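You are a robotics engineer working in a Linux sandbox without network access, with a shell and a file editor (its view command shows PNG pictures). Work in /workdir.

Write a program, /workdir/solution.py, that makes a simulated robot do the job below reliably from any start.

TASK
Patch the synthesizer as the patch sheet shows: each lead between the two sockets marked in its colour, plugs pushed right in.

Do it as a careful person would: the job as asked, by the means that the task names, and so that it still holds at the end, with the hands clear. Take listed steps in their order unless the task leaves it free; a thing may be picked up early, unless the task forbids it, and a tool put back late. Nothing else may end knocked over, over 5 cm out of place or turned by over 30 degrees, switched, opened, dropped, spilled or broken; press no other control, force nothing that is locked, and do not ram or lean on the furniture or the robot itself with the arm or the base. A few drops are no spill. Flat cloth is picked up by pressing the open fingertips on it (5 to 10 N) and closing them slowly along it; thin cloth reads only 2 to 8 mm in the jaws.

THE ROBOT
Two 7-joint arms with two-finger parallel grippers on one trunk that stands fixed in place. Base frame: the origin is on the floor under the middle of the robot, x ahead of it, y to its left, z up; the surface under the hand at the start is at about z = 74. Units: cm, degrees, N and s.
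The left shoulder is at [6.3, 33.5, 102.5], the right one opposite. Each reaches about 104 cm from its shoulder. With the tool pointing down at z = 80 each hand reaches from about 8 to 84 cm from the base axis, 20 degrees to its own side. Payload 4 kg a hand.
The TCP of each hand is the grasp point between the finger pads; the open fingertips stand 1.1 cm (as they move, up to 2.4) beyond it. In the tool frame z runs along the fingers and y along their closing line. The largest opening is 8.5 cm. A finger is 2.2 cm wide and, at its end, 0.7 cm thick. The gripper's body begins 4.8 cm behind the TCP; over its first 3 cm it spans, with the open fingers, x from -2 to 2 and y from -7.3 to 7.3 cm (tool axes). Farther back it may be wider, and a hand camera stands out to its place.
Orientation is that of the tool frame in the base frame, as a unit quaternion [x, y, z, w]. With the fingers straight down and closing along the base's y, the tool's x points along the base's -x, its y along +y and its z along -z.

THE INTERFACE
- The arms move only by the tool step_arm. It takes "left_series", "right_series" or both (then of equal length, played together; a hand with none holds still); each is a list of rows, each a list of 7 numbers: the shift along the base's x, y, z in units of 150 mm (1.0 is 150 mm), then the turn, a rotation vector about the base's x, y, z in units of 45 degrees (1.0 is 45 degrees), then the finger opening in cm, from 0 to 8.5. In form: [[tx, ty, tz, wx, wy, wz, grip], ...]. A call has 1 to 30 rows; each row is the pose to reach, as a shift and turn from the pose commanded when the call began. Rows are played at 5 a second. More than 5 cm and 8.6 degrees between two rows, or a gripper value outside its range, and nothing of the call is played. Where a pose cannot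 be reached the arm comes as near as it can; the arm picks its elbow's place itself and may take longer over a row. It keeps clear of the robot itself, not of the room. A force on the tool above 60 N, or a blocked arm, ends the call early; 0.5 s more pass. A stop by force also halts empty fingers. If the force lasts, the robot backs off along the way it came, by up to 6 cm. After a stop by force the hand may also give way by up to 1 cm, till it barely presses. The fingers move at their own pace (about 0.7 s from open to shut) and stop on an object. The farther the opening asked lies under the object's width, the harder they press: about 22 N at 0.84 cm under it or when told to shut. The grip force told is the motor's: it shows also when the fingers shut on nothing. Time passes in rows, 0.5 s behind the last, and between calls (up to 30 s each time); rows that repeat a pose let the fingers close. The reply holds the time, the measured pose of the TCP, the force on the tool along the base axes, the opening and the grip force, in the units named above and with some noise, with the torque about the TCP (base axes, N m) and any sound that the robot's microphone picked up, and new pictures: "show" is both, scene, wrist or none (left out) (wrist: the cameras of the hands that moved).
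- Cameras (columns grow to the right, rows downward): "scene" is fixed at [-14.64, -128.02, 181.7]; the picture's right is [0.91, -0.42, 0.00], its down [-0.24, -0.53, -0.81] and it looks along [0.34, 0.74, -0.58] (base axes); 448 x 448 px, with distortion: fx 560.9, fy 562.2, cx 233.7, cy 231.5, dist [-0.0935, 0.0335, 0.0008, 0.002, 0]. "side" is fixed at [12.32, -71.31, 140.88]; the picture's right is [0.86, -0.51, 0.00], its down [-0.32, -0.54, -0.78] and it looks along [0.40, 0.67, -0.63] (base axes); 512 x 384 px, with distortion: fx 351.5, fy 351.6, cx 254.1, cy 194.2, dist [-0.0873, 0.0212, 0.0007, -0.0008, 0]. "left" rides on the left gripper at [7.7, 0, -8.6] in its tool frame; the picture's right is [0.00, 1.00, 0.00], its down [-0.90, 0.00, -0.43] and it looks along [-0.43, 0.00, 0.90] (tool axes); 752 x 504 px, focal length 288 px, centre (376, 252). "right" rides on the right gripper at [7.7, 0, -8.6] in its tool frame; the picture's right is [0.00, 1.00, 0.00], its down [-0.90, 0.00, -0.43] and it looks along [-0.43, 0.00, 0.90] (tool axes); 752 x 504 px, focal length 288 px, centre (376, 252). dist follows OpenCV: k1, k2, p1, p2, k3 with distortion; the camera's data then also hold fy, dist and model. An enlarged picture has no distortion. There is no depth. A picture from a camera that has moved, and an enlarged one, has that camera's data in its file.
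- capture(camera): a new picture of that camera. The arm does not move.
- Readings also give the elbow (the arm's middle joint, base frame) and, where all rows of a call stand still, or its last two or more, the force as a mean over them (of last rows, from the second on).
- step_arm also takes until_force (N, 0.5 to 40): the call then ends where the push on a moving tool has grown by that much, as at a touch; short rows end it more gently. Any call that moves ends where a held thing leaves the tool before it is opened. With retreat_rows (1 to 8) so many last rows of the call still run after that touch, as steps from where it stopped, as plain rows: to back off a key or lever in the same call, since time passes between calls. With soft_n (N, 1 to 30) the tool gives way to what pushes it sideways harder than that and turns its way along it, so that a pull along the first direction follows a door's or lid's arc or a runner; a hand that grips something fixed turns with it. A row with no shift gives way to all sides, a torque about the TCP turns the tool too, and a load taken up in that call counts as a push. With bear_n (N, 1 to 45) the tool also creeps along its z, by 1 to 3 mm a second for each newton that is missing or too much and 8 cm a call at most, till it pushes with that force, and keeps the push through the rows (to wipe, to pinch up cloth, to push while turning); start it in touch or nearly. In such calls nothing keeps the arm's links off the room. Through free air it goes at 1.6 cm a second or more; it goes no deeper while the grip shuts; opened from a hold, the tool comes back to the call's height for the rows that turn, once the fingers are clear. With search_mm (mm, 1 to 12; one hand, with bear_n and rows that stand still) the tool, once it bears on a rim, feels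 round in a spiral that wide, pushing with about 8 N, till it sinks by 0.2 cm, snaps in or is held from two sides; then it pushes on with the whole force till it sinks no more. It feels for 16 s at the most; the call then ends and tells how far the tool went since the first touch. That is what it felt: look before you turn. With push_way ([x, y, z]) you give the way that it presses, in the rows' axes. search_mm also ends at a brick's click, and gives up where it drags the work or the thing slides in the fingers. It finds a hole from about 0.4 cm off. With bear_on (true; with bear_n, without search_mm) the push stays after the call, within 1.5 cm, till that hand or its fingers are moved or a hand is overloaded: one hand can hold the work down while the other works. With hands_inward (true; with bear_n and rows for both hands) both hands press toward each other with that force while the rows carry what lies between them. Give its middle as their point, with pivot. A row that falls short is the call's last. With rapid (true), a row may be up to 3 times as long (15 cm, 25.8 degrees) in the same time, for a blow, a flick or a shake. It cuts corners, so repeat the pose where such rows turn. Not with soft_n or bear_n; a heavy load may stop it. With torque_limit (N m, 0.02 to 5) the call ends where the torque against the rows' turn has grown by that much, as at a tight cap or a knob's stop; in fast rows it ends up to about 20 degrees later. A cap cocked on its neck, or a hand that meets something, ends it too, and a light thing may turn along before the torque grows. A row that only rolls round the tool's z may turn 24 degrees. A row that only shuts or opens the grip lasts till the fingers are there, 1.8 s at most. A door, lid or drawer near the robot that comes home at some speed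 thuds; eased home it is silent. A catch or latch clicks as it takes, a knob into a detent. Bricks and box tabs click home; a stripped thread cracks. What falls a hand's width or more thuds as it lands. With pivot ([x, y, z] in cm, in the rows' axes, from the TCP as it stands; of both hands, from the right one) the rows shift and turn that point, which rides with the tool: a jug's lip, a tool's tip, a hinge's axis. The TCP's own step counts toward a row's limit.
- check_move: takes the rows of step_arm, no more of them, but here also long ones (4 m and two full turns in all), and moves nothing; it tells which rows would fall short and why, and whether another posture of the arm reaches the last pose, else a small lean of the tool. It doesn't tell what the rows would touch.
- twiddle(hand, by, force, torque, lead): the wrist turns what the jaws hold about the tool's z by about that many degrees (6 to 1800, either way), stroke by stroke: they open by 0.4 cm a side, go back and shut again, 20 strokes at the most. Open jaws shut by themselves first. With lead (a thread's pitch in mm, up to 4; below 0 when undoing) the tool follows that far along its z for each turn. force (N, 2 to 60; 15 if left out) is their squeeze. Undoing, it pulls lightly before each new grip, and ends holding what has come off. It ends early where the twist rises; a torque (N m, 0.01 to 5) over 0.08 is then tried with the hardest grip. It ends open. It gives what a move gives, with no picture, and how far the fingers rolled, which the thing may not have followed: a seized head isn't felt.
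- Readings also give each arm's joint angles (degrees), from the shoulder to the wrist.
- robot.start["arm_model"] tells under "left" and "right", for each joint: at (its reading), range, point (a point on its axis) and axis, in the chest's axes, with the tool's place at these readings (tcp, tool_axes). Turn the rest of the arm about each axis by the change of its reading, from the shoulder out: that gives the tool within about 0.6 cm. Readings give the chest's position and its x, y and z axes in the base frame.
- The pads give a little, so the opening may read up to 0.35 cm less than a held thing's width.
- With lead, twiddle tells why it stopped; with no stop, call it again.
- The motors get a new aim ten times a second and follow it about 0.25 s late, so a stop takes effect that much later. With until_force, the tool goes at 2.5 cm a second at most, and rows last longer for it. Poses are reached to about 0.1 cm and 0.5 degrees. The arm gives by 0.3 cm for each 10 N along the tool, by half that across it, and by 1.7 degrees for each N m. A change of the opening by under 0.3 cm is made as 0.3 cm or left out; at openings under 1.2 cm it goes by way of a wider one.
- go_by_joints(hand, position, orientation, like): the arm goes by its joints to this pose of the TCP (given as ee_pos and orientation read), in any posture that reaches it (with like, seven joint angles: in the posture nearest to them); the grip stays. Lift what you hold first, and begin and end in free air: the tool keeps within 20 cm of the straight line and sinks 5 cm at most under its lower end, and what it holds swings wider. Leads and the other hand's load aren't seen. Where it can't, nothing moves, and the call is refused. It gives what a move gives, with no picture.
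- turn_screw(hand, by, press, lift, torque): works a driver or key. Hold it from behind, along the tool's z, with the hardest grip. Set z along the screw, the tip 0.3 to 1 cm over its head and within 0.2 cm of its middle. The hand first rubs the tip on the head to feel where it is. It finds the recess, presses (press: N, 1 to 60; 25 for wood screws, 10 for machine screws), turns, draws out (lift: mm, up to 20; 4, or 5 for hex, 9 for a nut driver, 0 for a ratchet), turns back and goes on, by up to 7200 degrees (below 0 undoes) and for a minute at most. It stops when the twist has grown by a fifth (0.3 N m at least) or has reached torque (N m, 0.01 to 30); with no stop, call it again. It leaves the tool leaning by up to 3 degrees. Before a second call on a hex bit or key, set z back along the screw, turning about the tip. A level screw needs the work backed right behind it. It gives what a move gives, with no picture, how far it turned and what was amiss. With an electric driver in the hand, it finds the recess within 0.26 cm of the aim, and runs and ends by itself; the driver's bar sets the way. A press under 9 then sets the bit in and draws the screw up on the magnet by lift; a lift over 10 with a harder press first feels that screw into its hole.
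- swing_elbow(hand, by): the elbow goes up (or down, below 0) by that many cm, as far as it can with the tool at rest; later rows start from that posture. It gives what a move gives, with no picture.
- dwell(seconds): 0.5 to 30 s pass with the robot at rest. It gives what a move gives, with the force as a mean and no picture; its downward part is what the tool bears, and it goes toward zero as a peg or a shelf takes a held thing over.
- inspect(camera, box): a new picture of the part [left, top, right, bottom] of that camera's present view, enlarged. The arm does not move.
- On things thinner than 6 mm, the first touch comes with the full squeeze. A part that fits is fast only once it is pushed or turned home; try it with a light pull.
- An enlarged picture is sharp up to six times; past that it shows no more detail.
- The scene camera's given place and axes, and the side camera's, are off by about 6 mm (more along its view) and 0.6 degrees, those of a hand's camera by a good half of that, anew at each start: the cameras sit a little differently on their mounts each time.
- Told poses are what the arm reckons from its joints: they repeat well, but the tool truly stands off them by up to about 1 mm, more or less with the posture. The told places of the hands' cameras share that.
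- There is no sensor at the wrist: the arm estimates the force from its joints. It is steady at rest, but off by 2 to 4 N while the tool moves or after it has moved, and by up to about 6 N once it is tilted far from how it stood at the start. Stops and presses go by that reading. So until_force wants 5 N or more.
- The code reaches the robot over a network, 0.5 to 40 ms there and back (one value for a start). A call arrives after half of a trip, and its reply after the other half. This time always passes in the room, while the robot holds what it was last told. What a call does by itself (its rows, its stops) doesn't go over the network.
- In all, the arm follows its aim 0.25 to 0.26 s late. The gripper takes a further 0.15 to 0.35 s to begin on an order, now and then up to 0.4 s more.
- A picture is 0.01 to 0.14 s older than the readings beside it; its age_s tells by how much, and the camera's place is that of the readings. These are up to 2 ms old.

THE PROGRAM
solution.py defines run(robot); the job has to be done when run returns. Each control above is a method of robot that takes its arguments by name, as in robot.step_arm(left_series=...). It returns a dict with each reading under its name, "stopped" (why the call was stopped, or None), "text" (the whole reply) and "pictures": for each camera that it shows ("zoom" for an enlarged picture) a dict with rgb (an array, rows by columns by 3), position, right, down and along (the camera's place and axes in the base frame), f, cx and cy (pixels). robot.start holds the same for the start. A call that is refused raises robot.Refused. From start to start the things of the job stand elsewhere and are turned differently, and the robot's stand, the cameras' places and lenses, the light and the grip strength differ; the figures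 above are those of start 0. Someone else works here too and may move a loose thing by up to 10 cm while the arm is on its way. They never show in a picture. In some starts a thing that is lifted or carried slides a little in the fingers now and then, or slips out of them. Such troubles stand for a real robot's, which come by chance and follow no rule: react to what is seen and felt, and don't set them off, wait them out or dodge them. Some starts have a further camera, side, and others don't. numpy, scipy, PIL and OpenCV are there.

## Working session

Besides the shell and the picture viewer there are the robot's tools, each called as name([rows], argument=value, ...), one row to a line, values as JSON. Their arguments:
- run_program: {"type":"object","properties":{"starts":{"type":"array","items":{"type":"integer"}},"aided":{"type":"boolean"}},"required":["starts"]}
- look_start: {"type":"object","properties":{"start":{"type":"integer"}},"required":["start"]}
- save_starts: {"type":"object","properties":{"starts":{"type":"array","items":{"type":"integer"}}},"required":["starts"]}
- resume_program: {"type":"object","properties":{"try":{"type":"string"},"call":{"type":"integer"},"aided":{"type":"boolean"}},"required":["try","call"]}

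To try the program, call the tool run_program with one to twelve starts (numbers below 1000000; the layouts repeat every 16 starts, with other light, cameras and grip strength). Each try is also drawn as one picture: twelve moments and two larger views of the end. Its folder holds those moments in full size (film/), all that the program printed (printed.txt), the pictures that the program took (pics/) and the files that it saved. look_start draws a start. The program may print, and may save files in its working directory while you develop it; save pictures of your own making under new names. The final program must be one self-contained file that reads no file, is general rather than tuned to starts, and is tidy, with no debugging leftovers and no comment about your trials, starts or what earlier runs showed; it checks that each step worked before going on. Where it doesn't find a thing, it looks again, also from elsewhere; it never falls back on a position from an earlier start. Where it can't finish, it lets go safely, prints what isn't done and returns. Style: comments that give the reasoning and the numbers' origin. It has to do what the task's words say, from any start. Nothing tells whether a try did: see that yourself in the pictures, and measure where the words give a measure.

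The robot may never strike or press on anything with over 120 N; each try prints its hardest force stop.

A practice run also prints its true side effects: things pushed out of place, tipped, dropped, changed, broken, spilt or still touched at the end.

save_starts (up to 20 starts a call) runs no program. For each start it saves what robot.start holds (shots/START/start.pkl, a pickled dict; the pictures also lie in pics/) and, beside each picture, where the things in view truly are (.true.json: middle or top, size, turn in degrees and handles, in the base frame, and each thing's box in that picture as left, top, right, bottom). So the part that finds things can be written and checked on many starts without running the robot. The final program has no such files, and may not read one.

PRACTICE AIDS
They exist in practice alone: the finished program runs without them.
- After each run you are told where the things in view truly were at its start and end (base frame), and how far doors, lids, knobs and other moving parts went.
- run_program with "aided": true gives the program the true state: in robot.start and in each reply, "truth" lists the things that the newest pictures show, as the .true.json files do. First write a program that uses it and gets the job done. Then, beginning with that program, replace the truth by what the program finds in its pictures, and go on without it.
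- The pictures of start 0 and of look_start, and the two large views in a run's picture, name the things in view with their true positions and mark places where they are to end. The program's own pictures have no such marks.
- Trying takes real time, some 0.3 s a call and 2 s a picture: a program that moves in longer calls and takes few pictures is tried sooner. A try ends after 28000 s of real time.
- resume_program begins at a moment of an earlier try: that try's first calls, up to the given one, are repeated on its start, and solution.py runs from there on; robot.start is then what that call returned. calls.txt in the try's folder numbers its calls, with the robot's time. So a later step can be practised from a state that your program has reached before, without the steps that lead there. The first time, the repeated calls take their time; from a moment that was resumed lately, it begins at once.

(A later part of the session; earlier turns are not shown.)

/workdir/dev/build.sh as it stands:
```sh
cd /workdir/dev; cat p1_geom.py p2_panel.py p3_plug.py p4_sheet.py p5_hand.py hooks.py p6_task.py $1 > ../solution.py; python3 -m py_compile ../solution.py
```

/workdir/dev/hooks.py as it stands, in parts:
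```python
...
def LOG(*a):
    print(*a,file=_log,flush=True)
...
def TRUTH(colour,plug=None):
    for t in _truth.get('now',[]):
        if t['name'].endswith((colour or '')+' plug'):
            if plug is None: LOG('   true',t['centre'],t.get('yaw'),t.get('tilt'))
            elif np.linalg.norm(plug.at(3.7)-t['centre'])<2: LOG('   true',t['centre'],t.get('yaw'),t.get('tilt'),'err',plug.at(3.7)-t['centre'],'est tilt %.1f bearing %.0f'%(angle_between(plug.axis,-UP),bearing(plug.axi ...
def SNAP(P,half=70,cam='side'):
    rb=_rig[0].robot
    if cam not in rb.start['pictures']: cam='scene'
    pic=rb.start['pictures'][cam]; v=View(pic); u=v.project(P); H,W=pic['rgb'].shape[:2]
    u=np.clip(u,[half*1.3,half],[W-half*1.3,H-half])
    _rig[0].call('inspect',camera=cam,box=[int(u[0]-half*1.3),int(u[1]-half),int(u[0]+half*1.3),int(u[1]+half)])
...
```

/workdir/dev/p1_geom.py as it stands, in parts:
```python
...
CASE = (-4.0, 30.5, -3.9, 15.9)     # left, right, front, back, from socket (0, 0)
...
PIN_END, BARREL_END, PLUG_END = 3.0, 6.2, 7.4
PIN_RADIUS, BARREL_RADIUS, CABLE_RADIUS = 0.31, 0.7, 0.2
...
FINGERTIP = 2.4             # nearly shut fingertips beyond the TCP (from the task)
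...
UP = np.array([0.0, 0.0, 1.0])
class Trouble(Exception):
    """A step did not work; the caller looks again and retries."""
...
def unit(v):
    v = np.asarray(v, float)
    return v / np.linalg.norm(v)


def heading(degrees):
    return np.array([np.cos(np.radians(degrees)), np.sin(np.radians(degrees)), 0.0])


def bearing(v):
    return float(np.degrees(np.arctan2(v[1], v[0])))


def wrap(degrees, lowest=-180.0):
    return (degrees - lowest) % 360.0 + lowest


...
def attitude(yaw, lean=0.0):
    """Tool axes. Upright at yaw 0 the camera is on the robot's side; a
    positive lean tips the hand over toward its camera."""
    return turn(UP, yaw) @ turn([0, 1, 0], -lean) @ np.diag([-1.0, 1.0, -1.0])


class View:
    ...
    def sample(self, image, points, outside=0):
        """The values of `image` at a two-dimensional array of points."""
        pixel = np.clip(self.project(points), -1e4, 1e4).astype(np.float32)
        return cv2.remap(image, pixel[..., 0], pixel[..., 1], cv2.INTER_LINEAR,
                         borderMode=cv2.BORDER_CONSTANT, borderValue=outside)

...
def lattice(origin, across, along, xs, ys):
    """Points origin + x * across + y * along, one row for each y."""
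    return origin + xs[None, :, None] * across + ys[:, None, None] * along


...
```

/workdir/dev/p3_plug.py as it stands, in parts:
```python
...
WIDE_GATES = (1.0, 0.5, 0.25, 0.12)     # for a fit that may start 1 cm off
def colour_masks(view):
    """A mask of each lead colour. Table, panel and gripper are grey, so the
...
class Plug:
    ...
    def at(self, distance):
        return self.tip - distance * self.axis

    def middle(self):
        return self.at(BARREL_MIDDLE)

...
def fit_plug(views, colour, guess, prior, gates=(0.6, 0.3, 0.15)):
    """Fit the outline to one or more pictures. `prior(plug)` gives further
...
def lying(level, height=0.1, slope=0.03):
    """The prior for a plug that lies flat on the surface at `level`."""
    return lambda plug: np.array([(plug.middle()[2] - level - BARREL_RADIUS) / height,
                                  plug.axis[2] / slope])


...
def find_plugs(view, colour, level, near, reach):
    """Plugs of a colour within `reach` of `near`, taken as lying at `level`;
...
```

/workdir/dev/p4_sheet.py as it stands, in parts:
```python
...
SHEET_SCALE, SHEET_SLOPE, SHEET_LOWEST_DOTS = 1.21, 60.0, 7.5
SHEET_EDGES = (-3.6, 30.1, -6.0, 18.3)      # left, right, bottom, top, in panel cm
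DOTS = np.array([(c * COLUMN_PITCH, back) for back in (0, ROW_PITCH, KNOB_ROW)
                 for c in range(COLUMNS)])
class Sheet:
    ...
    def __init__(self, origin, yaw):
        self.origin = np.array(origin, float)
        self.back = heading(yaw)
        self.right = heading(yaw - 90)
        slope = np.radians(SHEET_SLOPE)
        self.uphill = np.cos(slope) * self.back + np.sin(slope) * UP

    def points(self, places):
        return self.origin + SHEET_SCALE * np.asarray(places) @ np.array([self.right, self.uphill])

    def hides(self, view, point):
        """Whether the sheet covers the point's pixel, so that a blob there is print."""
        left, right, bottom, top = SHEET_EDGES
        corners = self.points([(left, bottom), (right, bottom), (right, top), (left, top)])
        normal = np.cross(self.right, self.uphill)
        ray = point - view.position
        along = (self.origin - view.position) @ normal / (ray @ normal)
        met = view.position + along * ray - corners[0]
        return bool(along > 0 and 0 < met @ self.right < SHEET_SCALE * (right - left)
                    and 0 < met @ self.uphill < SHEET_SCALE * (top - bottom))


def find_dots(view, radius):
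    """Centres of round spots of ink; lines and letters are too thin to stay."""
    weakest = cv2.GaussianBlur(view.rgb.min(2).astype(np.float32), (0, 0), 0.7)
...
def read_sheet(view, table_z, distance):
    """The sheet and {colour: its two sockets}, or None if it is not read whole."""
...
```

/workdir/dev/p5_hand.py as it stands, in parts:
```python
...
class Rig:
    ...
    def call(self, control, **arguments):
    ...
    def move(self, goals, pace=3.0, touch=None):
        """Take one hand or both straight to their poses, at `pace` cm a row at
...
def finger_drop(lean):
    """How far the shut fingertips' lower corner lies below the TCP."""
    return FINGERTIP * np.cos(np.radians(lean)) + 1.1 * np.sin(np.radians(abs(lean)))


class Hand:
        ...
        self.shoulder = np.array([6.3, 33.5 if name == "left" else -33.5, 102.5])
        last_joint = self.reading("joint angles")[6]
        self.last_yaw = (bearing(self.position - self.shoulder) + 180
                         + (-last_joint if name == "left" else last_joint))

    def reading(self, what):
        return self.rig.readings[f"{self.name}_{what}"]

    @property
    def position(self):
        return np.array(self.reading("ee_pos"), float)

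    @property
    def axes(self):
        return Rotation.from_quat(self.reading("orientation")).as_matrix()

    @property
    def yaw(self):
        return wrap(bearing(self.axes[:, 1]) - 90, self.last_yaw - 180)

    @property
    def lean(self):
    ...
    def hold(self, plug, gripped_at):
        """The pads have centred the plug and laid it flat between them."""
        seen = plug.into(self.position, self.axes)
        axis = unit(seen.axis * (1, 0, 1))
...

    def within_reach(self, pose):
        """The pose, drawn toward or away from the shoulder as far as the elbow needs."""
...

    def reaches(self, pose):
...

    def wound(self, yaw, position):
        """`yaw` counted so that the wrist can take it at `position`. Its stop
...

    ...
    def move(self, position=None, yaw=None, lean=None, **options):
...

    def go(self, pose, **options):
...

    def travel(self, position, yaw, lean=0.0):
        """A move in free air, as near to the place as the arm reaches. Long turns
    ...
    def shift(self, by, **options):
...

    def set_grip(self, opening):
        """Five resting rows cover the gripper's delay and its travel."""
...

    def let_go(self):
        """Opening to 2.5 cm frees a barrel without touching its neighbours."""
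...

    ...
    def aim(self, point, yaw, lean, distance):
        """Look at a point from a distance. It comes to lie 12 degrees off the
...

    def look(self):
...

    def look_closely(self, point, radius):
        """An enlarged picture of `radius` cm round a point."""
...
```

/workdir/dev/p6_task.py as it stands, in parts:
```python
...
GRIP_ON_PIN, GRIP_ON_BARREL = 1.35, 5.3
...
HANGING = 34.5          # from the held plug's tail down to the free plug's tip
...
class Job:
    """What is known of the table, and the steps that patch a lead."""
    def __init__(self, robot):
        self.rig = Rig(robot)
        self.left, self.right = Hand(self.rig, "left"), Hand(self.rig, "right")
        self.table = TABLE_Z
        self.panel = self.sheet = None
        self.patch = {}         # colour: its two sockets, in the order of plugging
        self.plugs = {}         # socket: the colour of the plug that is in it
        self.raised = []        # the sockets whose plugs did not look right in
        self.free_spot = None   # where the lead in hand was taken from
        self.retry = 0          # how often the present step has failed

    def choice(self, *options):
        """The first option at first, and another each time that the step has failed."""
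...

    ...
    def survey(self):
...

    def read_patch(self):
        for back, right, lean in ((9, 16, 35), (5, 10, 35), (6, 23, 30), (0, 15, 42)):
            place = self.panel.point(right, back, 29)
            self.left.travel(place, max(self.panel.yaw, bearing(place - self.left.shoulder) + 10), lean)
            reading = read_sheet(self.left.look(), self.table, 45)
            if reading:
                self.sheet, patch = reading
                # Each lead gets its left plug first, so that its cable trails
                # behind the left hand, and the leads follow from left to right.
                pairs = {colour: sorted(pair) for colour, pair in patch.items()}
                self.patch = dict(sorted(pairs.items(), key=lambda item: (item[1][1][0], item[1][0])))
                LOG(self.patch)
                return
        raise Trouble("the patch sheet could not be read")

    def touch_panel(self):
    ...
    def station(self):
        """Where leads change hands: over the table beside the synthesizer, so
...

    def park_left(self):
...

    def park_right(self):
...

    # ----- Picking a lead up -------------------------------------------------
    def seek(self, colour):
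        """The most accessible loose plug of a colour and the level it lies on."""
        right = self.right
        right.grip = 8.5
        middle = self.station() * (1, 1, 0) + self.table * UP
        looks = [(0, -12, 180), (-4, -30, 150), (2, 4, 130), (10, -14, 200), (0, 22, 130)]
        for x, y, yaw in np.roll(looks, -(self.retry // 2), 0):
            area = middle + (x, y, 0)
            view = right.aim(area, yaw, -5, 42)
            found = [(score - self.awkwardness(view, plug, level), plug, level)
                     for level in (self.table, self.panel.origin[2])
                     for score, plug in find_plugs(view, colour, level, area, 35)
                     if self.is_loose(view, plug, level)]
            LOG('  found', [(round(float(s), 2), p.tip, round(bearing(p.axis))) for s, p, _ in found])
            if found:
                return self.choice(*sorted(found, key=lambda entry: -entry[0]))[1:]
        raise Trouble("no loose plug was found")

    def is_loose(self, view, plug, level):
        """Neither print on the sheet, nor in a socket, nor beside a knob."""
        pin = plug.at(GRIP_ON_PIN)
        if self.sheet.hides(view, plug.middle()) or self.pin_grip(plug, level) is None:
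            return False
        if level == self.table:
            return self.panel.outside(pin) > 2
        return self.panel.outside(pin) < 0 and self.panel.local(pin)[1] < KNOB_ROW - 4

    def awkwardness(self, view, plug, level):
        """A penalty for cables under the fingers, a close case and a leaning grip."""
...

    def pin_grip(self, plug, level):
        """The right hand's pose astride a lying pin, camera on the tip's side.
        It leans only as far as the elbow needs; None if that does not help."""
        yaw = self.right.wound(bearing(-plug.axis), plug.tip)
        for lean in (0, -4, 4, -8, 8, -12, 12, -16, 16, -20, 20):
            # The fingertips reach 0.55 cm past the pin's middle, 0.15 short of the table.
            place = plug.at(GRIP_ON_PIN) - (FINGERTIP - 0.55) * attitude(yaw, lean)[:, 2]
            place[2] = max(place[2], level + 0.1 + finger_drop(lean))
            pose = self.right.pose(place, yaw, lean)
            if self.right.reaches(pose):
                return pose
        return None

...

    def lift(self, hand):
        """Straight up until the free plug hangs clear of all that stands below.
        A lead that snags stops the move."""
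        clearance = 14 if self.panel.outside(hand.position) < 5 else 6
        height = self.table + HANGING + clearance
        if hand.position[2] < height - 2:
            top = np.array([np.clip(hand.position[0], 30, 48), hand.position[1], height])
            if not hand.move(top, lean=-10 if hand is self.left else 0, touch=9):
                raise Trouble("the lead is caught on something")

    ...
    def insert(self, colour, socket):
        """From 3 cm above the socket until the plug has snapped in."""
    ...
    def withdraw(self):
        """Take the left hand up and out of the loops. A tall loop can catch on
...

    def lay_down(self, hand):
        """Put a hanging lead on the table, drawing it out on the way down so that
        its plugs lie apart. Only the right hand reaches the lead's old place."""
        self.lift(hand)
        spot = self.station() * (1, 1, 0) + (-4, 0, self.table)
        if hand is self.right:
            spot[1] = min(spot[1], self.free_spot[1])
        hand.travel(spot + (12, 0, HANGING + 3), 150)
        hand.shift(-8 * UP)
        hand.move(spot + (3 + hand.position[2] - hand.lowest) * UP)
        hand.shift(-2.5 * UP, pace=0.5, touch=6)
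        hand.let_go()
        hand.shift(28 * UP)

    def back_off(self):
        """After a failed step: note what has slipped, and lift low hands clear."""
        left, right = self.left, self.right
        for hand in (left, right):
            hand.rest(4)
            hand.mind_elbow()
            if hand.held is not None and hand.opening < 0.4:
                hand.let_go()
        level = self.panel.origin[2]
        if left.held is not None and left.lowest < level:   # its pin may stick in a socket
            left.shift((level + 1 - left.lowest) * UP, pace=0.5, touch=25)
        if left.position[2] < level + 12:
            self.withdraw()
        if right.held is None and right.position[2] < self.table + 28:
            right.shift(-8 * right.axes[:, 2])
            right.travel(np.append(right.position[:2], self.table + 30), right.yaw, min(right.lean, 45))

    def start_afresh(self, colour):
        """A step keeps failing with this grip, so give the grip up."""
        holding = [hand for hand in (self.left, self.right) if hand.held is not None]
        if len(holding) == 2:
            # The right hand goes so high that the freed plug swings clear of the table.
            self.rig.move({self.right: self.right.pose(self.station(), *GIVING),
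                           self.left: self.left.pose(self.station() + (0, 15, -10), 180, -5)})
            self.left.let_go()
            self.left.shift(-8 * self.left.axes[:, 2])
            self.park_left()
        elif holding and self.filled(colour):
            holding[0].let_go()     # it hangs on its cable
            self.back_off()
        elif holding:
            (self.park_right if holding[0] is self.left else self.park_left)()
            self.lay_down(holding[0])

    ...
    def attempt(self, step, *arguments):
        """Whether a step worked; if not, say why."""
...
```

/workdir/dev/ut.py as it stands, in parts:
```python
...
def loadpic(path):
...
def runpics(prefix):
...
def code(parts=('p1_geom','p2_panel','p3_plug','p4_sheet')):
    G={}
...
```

View /workdir/tmp/v.png

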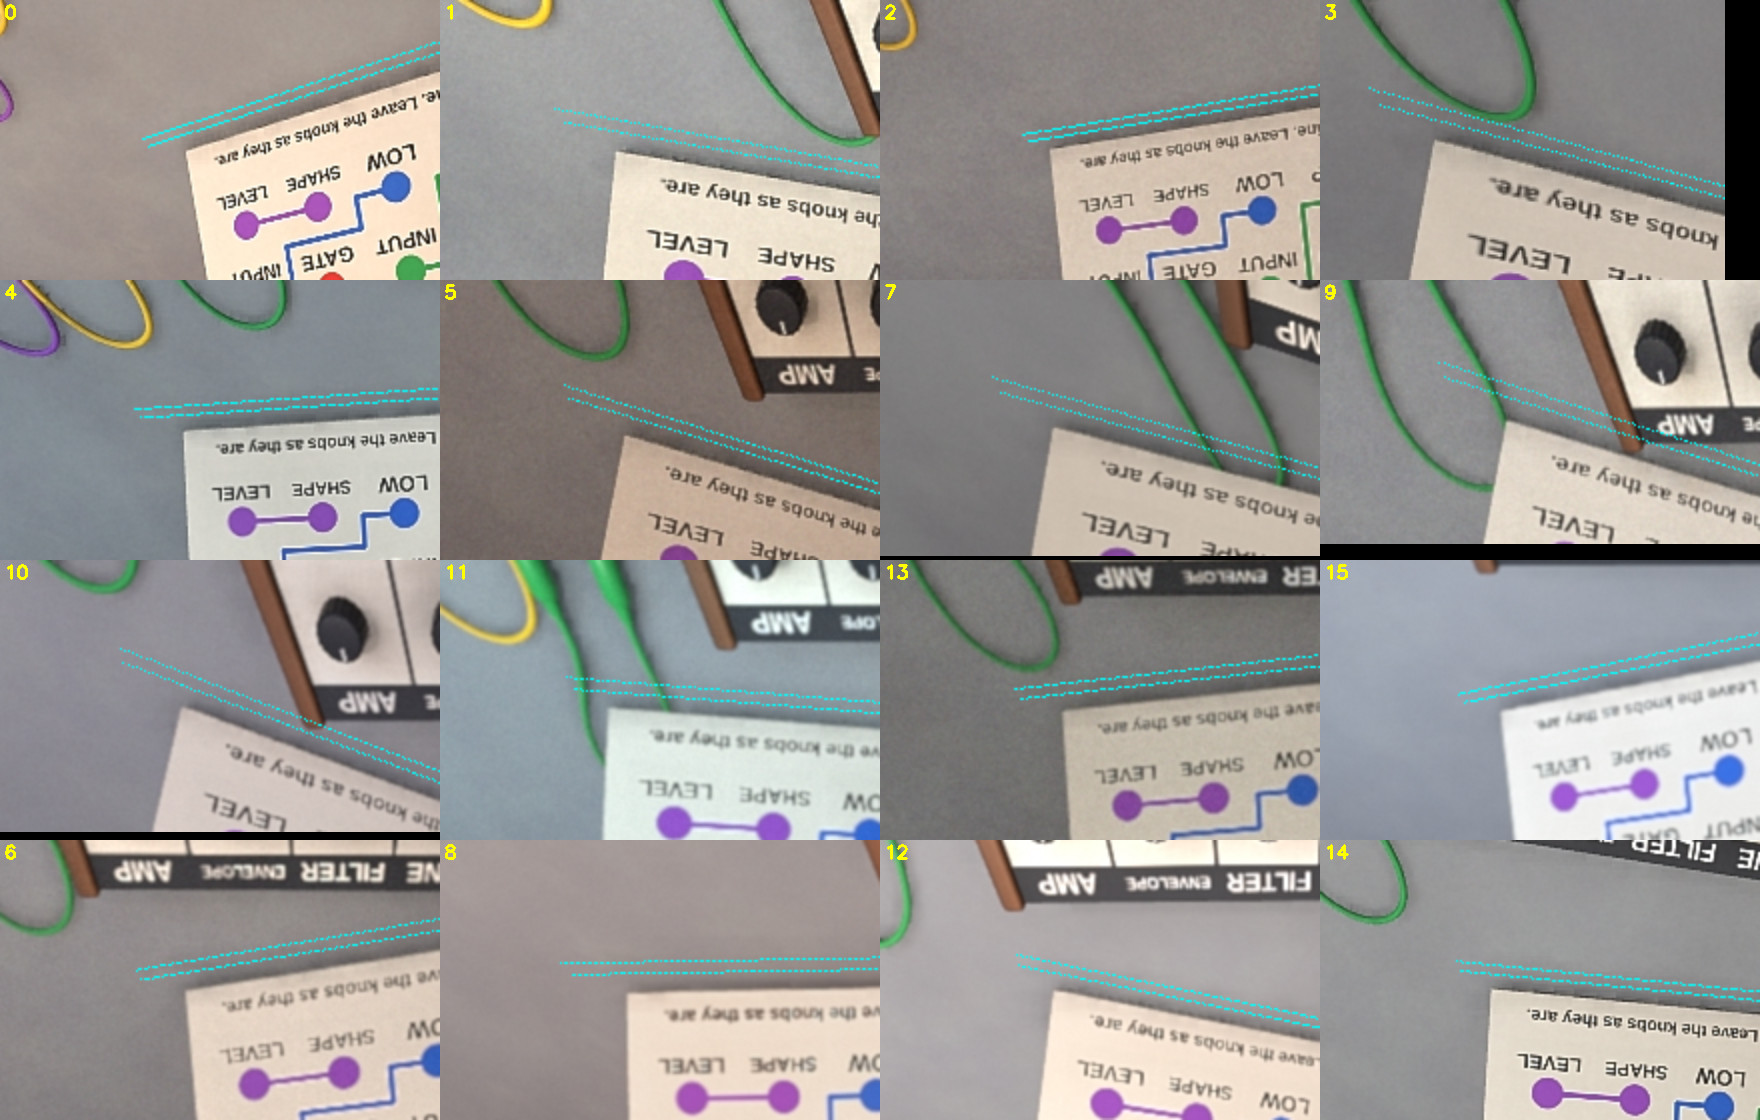

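```bash
cd /workdir/dev; cp p6_task.py old4_p6.py; cp p4_sheet.py old4_p4.py; python3 - <<'E'
import re
def sub(path, old, new, count=1):
    s=open(path).read()
    assert s.count(old)>=1, old
    assert count!=1 or s.count(old)==1, ('many',old)
    open(path,'w').write(s.replace(old,new))
P4='p4_sheet.py'; P6='p6_task.py'
sub(P4,'''SHEET_EDGES = (-3.6, 30.1, -6.0, 18.3)      # left, right, bottom, top, in panel cm
''','''SHEET_EDGES = (-3.6, 30.4, -6.6, 18.3)      # left, right, bottom, top, in panel cm
SHEET_WIDTH, SHEET_FOOT = 41.0, 3.5         # its foot is this far in front of the lowest dots
''')
sub(P4,'''        self.uphill = np.cos(slope) * self.back + np.sin(slope) * UP
''','''        self.uphill = np.cos(slope) * self.back + np.sin(slope) * UP
        self.corner = (self.origin + SHEET_SCALE * SHEET_EDGES[1] * self.right
                       - SHEET_FOOT * self.back - SHEET_LOWEST_DOTS * UP)

    def from_corner(self, right, back, up=0.0):
        """A point counted from the right end of the sheet's foot."""
        return self.corner + right * self.right + back * self.back + up * UP

    def distance(self, point):
        """From a point to the sheet's foot."""
        along = np.clip((point - self.corner) @ self.right, -SHEET_WIDTH, 0)
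        return np.linalg.norm(point - self.from_corner(along, 0))

    def traps(self, view, colour):
        """Whether a cable runs in under the sheet. Its lower margin has no colour."""
        strip = lattice(self.from_corner(0, 0, 0.5), self.right, self.back,
                        np.arange(-SHEET_WIDTH, 0.5, 0.1), np.arange(-0.6, 0.3, 0.1))
        return view.sample(colour_masks(view)[colour], strip).sum() > 3
''')
sub(P6,'''    def read_patch(self):
        for back, right, lean in ((9, 16, 35), (5, 10, 35), (6, 23, 30), (0, 15, 42)):
            place = self.panel.point(right, back, 29)
            self.left.travel(place, max(self.panel.yaw, bearing(place - self.left.shoulder) + 10), lean)
            reading = read_sheet(self.left.look(), self.table, 45)
            if reading:
                self.sheet, patch = reading
                # Each lead gets its left plug first, so that its cable trails
                # behind the left hand, and the leads follow from left to right.
                pairs = {colour: sorted(pair) for colour, pair in patch.items()}
                self.patch = dict(sorted(pairs.items(), key=lambda item: (item[1][1][0], item[1][0])))
                LOG(self.patch)
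                return
        raise Trouble("the patch sheet could not be read")
''','''    def sight_sheet(self):
        """Find where the sheet stands; returns the picture and what is marked on it."""
        for back, right, lean in ((9, 16, 35), (5, 10, 35), (6, 23, 30), (0, 15, 42), (14, 19, 25)):
            place = self.panel.point(right, back, 29)
            self.left.travel(place, max(self.panel.yaw, bearing(place - self.left.shoulder) + 10), lean)
            view = self.left.look()
            reading = read_sheet(view, self.table, 45)
            if reading:
                self.sheet, marks = reading
                LOG('  sheet', self.sheet.corner, bearing(self.sheet.back))
                return view, marks
        raise Trouble("the patch sheet could not be read")

    def read_patch(self):
        """Each lead gets its left plug first, so that its cable trails behind the
        left hand, and the leads follow from left to right."""
        pairs = {colour: sorted(pair) for colour, pair in self.sight_sheet()[1].items()}
        self.patch = dict(sorted(pairs.items(), key=lambda item: (item[1][1][0], item[1][0])))
''')
s=open(P6).read()
a=s.index("    def seek(self, colour):"); b=s.index("    def is_loose(")
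s=s[:a]+'''    def scan(self, colour, area, yaw):
        """The loose plugs of a colour round a point, each with the level that it
        lies on; the most accessible comes first."""
        self.right.grip = 8.5
        view = self.right.aim(np.append(area[:2], self.table), yaw, -5, 42)
        found = [(score - self.awkwardness(view, plug, level), plug, level)
                 for level in (self.table, self.panel.origin[2])
                 for score, plug in find_plugs(view, colour, level, area, 35)
                 if self.is_loose(view, plug, level)]
        LOG('  found', [(round(float(s), 2), p.tip, round(bearing(p.axis))) for s, p, _ in found])
        return [entry[1:] for entry in sorted(found, key=lambda entry: -entry[0])]

    def seek(self, colour):
        """Look where the lead was left, then all over the table."""
        looks = [(self.station()[:2] + (x, y), yaw) for x, y, yaw in np.roll(
            [(0, -12, 180), (-4, -30, 150), (2, 4, 130), (14, -14, 200), (0, 22, 130)],
            -(self.retry // 2), 0)]
        if colour in self.left_at:
            looks.insert(0, (self.left_at[colour], 150))
        for area, yaw in looks:
            if found := self.scan(colour, area, yaw):
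                return self.choice(*found)
        raise Trouble("no loose plug was found")

'''+s[b:]
a=s.index("    def pin_grip(self, plug, level):"); b=s.index("    def lift(self, hand):")
s=s[:a]+'''    def astride(self, plug, level, at=GRIP_ON_PIN):
        """The right hand's pose astride a lying plug, camera on the tip's side.
        It leans only as far as the elbow needs; None if that does not help."""
        yaw = self.right.wound(bearing(-plug.axis), plug.tip)
        for lean in (0, -4, 4, -8, 8, -12, 12, -16, 16, -20, 20):
            # The fingertips reach 0.55 cm past the plug's axis, 0.15 short of the table.
            place = plug.at(at) - (FINGERTIP - 0.55) * attitude(yaw, lean)[:, 2]
            place[2] = max(place[2], level + 0.1 + finger_drop(lean))
            pose = self.right.pose(place, yaw, lean)
            if self.right.reaches(pose):
                return pose
        return None

    def grasp(self, colour, plug, level, at):
        """Look closely at a lying plug and take it by its pin or its barrel."""
        right = self.right
        width = 2 * (PIN_RADIUS if at < PIN_END else BARREL_RADIUS)
        grip = self.astride(plug, level)
        right.grip = width + 1.6
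        right.move([*grip[:2], self.table + 30], grip[3], 0)
        views = []
        for side in (-5, 5):
            right.move(grip[:3] + 18 * UP + side * heading(grip[3] + 90), lean=grip[4])
            views.append(right.look_closely(plug.middle(), 6))
        plug, score = fit_plug(views, colour, plug, lying(level, 0.4, 0.15), gates=WIDE_GATES)
        LOG('  plug', plug.tip, plug.axis, score); TRUTH(colour, plug)
        grip = self.astride(plug, level, at)
        if score < 0.4 or grip is None:
            raise Trouble("the plug was not seen again from close by")
        grip[3] = wrap(grip[3], right.yaw - 180)
        right.go(grip + (0, 0, 6, 0, 0))
        right.go(grip + (0, 0, 2, 0, 0), touch=7)
        right.go(grip, pace=0.4, touch=6)
        if right.position[2] > grip[2] + 0.3:
            raise Trouble("the fingers came down on something")
        if abs(right.set_grip(0) - width) > 0.15:
            right.let_go()
            raise Trouble("the fingers did not shut on the plug")
        return plug

    def pick(self, colour):
        self.park_left()
        plug, level = self.seek(colour)
        # A lead lies folded in two, so it reaches 15 cm beyond its plugs' tails.
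        if self.sheet.distance(plug.at(PLUG_END + 8)) < 10:
            self.park_right()
            view, _ = self.sight_sheet()
            self.park_left()
            if self.sheet.traps(view, colour):
                self.pull_free(colour, plug)
                return
        plug = self.grasp(colour, plug, level, GRIP_ON_PIN)
        self.right.hold(plug, GRIP_ON_PIN)
        self.left_at[colour] = plug.at(PLUG_END)[:2]

    def pull_free(self, colour, near):
        """A cable under the sheet is wedged between the board and its base, far
        tighter than the light stand holds to the table. So the left hand stops
        the stand while the right draws the cable out along the foot."""
        right, sheet = self.right, self.sheet
        found = self.scan(colour, near.middle() + (-6, -4, 0), 150)
        if not found:
            raise Trouble("the trapped lead was not seen again")
        plug, level = max(found, key=lambda entry: entry[0].tip @ sheet.right)
        plug = self.grasp(colour, plug, level, GRIP_ON_BARREL)
        # Round the left hand, then on until the cable must be out. The last leg
        # points a little backward, so that the pull passes close to the stop.
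        path = [sheet.from_corner(*place, 4.3) for place in ((12, -10), (20, 1.5), (35, 3.5))]
        try:
            right.shift(1.8 * UP)
            reach = (plug.tip - sheet.corner) @ sheet.back / (plug.axis @ sheet.back)
            if (plug.at(reach) - sheet.corner) @ sheet.right > -1:
                # This strand passes beside the stand, so there is slack to make room.
                right.move(path[0], touch=8)
            else:
                right.move(lean=25)
            self.stop_stand()
            for point in path:
                self.haul(point)
        finally:
            # The cable stretches by 0.35 cm for each newton and would fling the plug.
            back = unit((sheet.corner - right.position) * (1, 1, 0))
            right.shift(0.35 * right.force * back, pace=1)
            right.move([*right.position[:2], self.table + 0.4 + finger_drop(right.lean)], touch=6)
            right.let_go()
            self.left_at[colour] = (right.position[:2] + sheet.corner[:2]) / 2
            right.shift(26 * UP)
        self.left.shift(0.8 * sheet.right)
        self.withdraw()
        self.park_right()
        self.sight_sheet()

    def stop_stand(self):
        """Set the shut left fingers beside the board's edge, 2 cm above the cable."""
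        left = self.left
        place = self.sheet.from_corner(2.2, 2.2, 4.5)
        yaw = bearing(place - left.shoulder) + 15
        lean = next((lean for lean in range(15, 45, 5) if left.reaches(left.pose(place, yaw, lean))), 45)
        along = attitude(yaw, lean)[:, 2]
        left.grip = 0
        left.travel(place + 20 * UP - 10 * along, yaw, lean)
        if not (left.move(place - 7 * along, touch=10) and left.move(place, pace=0.6, touch=10)):
            raise Trouble("the fingers did not get beside the sheet")

    def haul(self, goal):
        """Pull the right hand to a point with 20 N at most. Under that steady pull a
        wedged cable creeps by some 0.2 cm a second."""
        right = self.right
        yaw = min(right.yaw, bearing(goal - right.shoulder) + 372)     # short of the wrist's stop
        for _ in range(25):
            if right.force > 15:
                self.rig.call("dwell", seconds=5)
            elif right.go(right.within_reach(right.pose(goal, yaw, 8)), pace=0.5,
                          touch=20 - right.force) and right.force < 15:
                return
            LOG('  haul', right.position, right.force)
        raise Trouble("the cable does not come out from under the sheet")

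'''+s[b:]
s=s.replace("self.pin_grip(","self.astride(")
s=s.replace('''        self.free_spot = None   # where the lead in hand was taken from
''','''        self.left_at = {}       # colour: where its lead last lay on the table
''')
a=s.index("    def lay_down(self, hand):"); b=s.index("    def back_off(self):")
s=s[:a]+'''    def lay_down(self, colour, hand):
        """Put a hanging lead on the table beside the case, drawing it out on the way
        down so that its plugs lie apart. The right hand reaches its old place."""
        self.lift(hand)
        spot = np.array([max(self.panel.point(CASE[1], CASE[2])[0] + 5, 34), self.station()[1], self.table])
        if hand is self.right:
            spot[1] = min(spot[1], self.left_at[colour][1])
        hand.travel(spot + (10, 0, HANGING + 3), 150)
        hand.shift(-8 * UP, touch=8)
        hand.move(spot + (3 + hand.position[2] - hand.lowest) * UP, touch=8)
        hand.shift(-2.5 * UP, pace=0.5, touch=6)
        hand.let_go()
        self.left_at[colour] = spot[:2]
        hand.shift(28 * UP, touch=10)

'''+s[b:]
s=s.replace("self.lay_down(holding[0])","self.lay_down(colour, holding[0])")
open(P6,'w').write(s)
sub('p5_hand.py','''    @property
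    def plug(self):''','''    @property
    def force(self):
        return float(np.linalg.norm(self.reading("ft_force")))

    @property
    def plug(self):''')
E
cat > x1.py <<'E'


def run(robot):
    job=Job(robot); left=job.left; right=job.right
    job.survey()
    for k in range(3):
        job.retry=k
        if not job.attempt(job.pick,'green'): job.attempt(job.back_off)
        if right.held is not None: break
    job.attempt(job.lift,right)
    SNAP(job.sheet.corner+(0,0,10),110)
E
sh build.sh x1.py; python3 - <<'E'
from ut import *
G=code()
for run in sorted(glob.glob('/workdir/runs/020*'))+sorted(glob.glob('/workdir/runs/01[0-5]*')):
    try: P=runpics(os.path.basename(run))
    except Exception as e: continue
    ks=[k for k in P if 'read_patch' in P[k][1]]
    if not ks: continue
    v=G['View'](loadpic(P[ks[-1]][0])); rd=G['read_sheet'](v,74,45)
    if rd: print(int(run.split('start')[1])%16,[c for c in G['HUES'] if rd[0].traps(v,c)],end='; ')
E
```

```text
0 []; 1 []; 2 []; 3 []; 4 []; 5 []; 7 ['green']; 9 ['green']; 10 []; 11 ['green']; 13 []; 15 []; 0 []; 1 []; 3 []; 6 []; 8 []; 2 []; 3 []; 6 []; 8 []; 12 []; 14 []; 2 []; 5 []; 7 ['green']; 8 []; 12 []; 14 []; 
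```

```bash
cd /workdir/dev; ls -la; cat build.sh; wc -l p*.py hooks.py; cat x1.py; cat hooks.py
```

```text
total 372
drwxr-xr-x 2 agent agent  4096 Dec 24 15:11 .
drwxr-xr-x 9 agent agent  4096 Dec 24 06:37 ..
-rw-r--r-- 1 agent agent   156 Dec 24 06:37 build.sh
-rw-r--r-- 1 agent agent   675 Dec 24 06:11 e1.py
-rw-r--r-- 1 agent agent  1683 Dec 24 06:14 e2.py
-rw-r--r-- 1 agent agent  1587 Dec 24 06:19 e3.py
-rw-r--r-- 1 agent agent   972 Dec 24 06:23 e4.py
-rw-r--r-- 1 agent agent  3026 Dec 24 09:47 hooks.py
-rw-r--r-- 1 agent agent  2308 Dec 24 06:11 lib0.py
-rw-r--r-- 1 agent agent   652 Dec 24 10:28 lq.py
-rw-r--r-- 1 agent agent 27330 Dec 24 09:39 old2_p6.py
-rw-r--r-- 1 agent agent  8765 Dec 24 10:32 old3_p5.py
-rw-r--r-- 1 agent agent 30403 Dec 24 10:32 old3_p6.py
-rw-r--r-- 1 agent agent  4359 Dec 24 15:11 old4_p4.py
-rw-r--r-- 1 agent agent 34355 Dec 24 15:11 old4_p6.py
-rw-r--r-- 1 agent agent  7684 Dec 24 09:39 old_p2.py
-rw-r--r-- 1 agent agent 10889 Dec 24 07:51 old_p6.py
-rw-r--r-- 1 agent agent   529 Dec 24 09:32 ov.py
-rw-r--r-- 1 agent agent  5302 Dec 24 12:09 p1_geom.py
-rw-r--r-- 1 agent agent  8140 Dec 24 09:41 p2_panel.py
-rw-r--r-- 1 agent agent 11703 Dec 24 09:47 p3_plug.py
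-rw-r--r-- 1 agent agent  5383 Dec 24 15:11 p4_sheet.py
-rw-r--r-- 1 agent agent 10397 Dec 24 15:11 p5_hand.py
-rw-r--r-- 1 agent agent 38912 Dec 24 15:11 p6_task.py
-rw-r--r-- 1 agent agent   199 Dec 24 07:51 sm.sh
-rw-r--r-- 1 agent agent   489 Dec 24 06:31 t2.py
-rw-r--r-- 1 agent agent  2141 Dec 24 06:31 t3.py
-rw-r--r-- 1 agent agent   271 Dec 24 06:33 t4.py
-rw-r--r-- 1 agent agent   767 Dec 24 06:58 t5.py
-rw-r--r-- 1 agent agent   766 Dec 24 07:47 t6.py
-rw-r--r-- 1 agent agent  1778 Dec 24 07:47 t7.py
-rw-r--r-- 1 agent agent  1393 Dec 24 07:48 t8.py
-rw-r--r-- 1 agent agent   607 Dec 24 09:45 t9.py
-rw-r--r-- 1 agent agent   976 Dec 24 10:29 t_aim.py
-rw-r--r-- 1 agent agent  1569 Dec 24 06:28 t_col.py
-rw-r--r-- 1 agent agent   386 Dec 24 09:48 t_loc.py
-rw-r--r-- 1 agent agent   842 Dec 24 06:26 t_panel.py
-rw-r--r-- 1 agent agent   945 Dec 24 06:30 t_plug.py
-rw-r--r-- 1 agent agent   621 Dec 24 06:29 t_prof.py
-rw-r--r-- 1 agent agent  1332 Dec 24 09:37 t_ring.py
-rw-r--r-- 1 agent agent  1557 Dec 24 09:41 t_track.py
-rw-r--r-- 1 agent agent  1680 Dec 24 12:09 tl.py
-rw-r--r-- 1 agent agent  3531 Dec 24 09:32 ut.py
-rw-r--r-- 1 agent agent   440 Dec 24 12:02 x0.py
-rw-r--r-- 1 agent agent   314 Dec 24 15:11 x1.py
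-rw-r--r-- 1 agent agent  3232 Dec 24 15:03 x2.py
-rw-r--r-- 1 agent agent  2501 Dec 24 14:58 x3.py
-rw-r--r-- 1 agent agent   291 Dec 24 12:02 xs.sh
-rw-r--r-- 1 agent agent   218 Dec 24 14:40 xs2.sh
-rw-r--r-- 1 agent agent   430 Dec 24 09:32 zz.py
cd /workdir/dev; cat p1_geom.py p2_panel.py p3_plug.py p4_sheet.py p5_hand.py hooks.py p6_task.py $1 > ../solution.py; python3 -m py_compile ../solution.py
  139 p1_geom.py
  166 p2_panel.py
  244 p3_plug.py
  112 p4_sheet.py
  232 p5_hand.py
  800 p6_task.py
   40 hooks.py
 1733 total


def run(robot):
    job=Job(robot); left=job.left; right=job.right
    job.survey()
    for k in range(3):
        job.retry=k
        if not job.attempt(job.pick,'green'): job.attempt(job.back_off)
        if right.held is not None: break
    job.attempt(job.lift,right)
    SNAP(job.sheet.corner+(0,0,10),110)

# ======== development hooks (not part of the final program) ========
import time as _time, pickle as _pickle, inspect as _inspect
np.set_printoptions(precision=2, suppress=True, linewidth=200)
_log=open('log.txt','w'); _n=[0]; _truth={}; _rig=[None]
def LOG(*a):
    print(*a,file=_log,flush=True)
_call=Rig.call
def _where():
    return '>'.join(f.function for f in _inspect.stack()[2:7][::-1] if f.function not in('call','play','_logged','<module>','<listcomp>','_run_code','run','move','_run_module_as_main','_run_module_code','run_path','patch_lead','go'))
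def _logged(self,control,**kw):
    _rig[0]=self
    r=_call(self,control,**kw); _n[0]+=1
    for t in r.get('truth') or []:
        pass
    if 'truth' in r and r.get('pictures'): _truth['now']=r['truth']
    if control in('capture','inspect'):
        LOG(f'#{_n[0]} PIC {kw.get("camera")} {_where()}')
    elif 'left_ee_pos' in r:
        h=kw.get('hand') or ('left' if 'left_series' in kw else 'right')
        extra=r['text'].split('\n'); extra=[l for l in extra if not l.startswith(('left_','right_','chest','time_s')) and 'joints allow' not in l and not l.startswith('stops so far')]
        R=Rotation.from_quat(r[h+'_orientation']).as_matrix(); yw=bearing(R[:,1])-90
        LOG(f'#{_n[0]} t={r["time_s"]:.0f} {control[:5]} {h[0]} {_where()} p={np.array(r[h+"_ee_pos"])} y={wrap(yw):.0f} l={np.degrees(np.arctan2(R[:,2]@heading(yw),-R[2,2])):.0f} F={r[h+"_ft_force"]} w={r[h+"_gripper_width"]} g={r[h+"_grip_force"]} q={" ".join("%.0f"%a for a in r[h+"_joint angles"])}',' | '.join(extra).replace('the force on the tool changed by as much as was asked; the commanded pose now lies on the row\'s line, as far along as the tool got','force').replace('; the commanded pose is now the measured one',''))
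    return r
Rig.call=_logged
def TRUTH(colour,plug=None):
    for t in _truth.get('now',[]):
        if t['name'].endswith((colour or '')+' plug'):
            if plug is None: LOG('   true',t['centre'],t.get('yaw'),t.get('tilt'))
            elif np.linalg.norm(plug.at(3.7)-t['centre'])<2: LOG('   true',t['centre'],t.get('yaw'),t.get('tilt'),'err',plug.at(3.7)-t['centre'],'est tilt %.1f bearing %.0f'%(angle_between(plug.axis,-UP),bearing(plug.axis)))
def SNAP(P,half=70,cam='side'):
    rb=_rig[0].robot
    if cam not in rb.start['pictures']: cam='scene'
    pic=rb.start['pictures'][cam]; v=View(pic); u=v.project(P); H,W=pic['rgb'].shape[:2]
    u=np.clip(u,[half*1.3,half],[W-half*1.3,H-half])
    _rig[0].call('inspect',camera=cam,box=[int(u[0]-half*1.3),int(u[1]-half),int(u[0]+half*1.3),int(u[1]+half)])
def RECORD(kind,views,colour,plug):
    ts=[t for t in _truth.get('now',[]) if t['name']==colour+' plug' and np.linalg.norm(plug.at(3.7)-t['centre'])<2]
    hand=_rig[0].readings
    _pickle.dump(dict(kind=kind,views=[dict(v.picture,position=v.position,right=v.axes[:,0],down=v.axes[:,1],along=v.axes[:,2]) for v in views],colour=colour,tip=plug.tip,axis=plug.axis,truth=ts[0] if ts else None),open('rec_%03d_%s.pkl'%(_n[0],kind),'wb'))
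```

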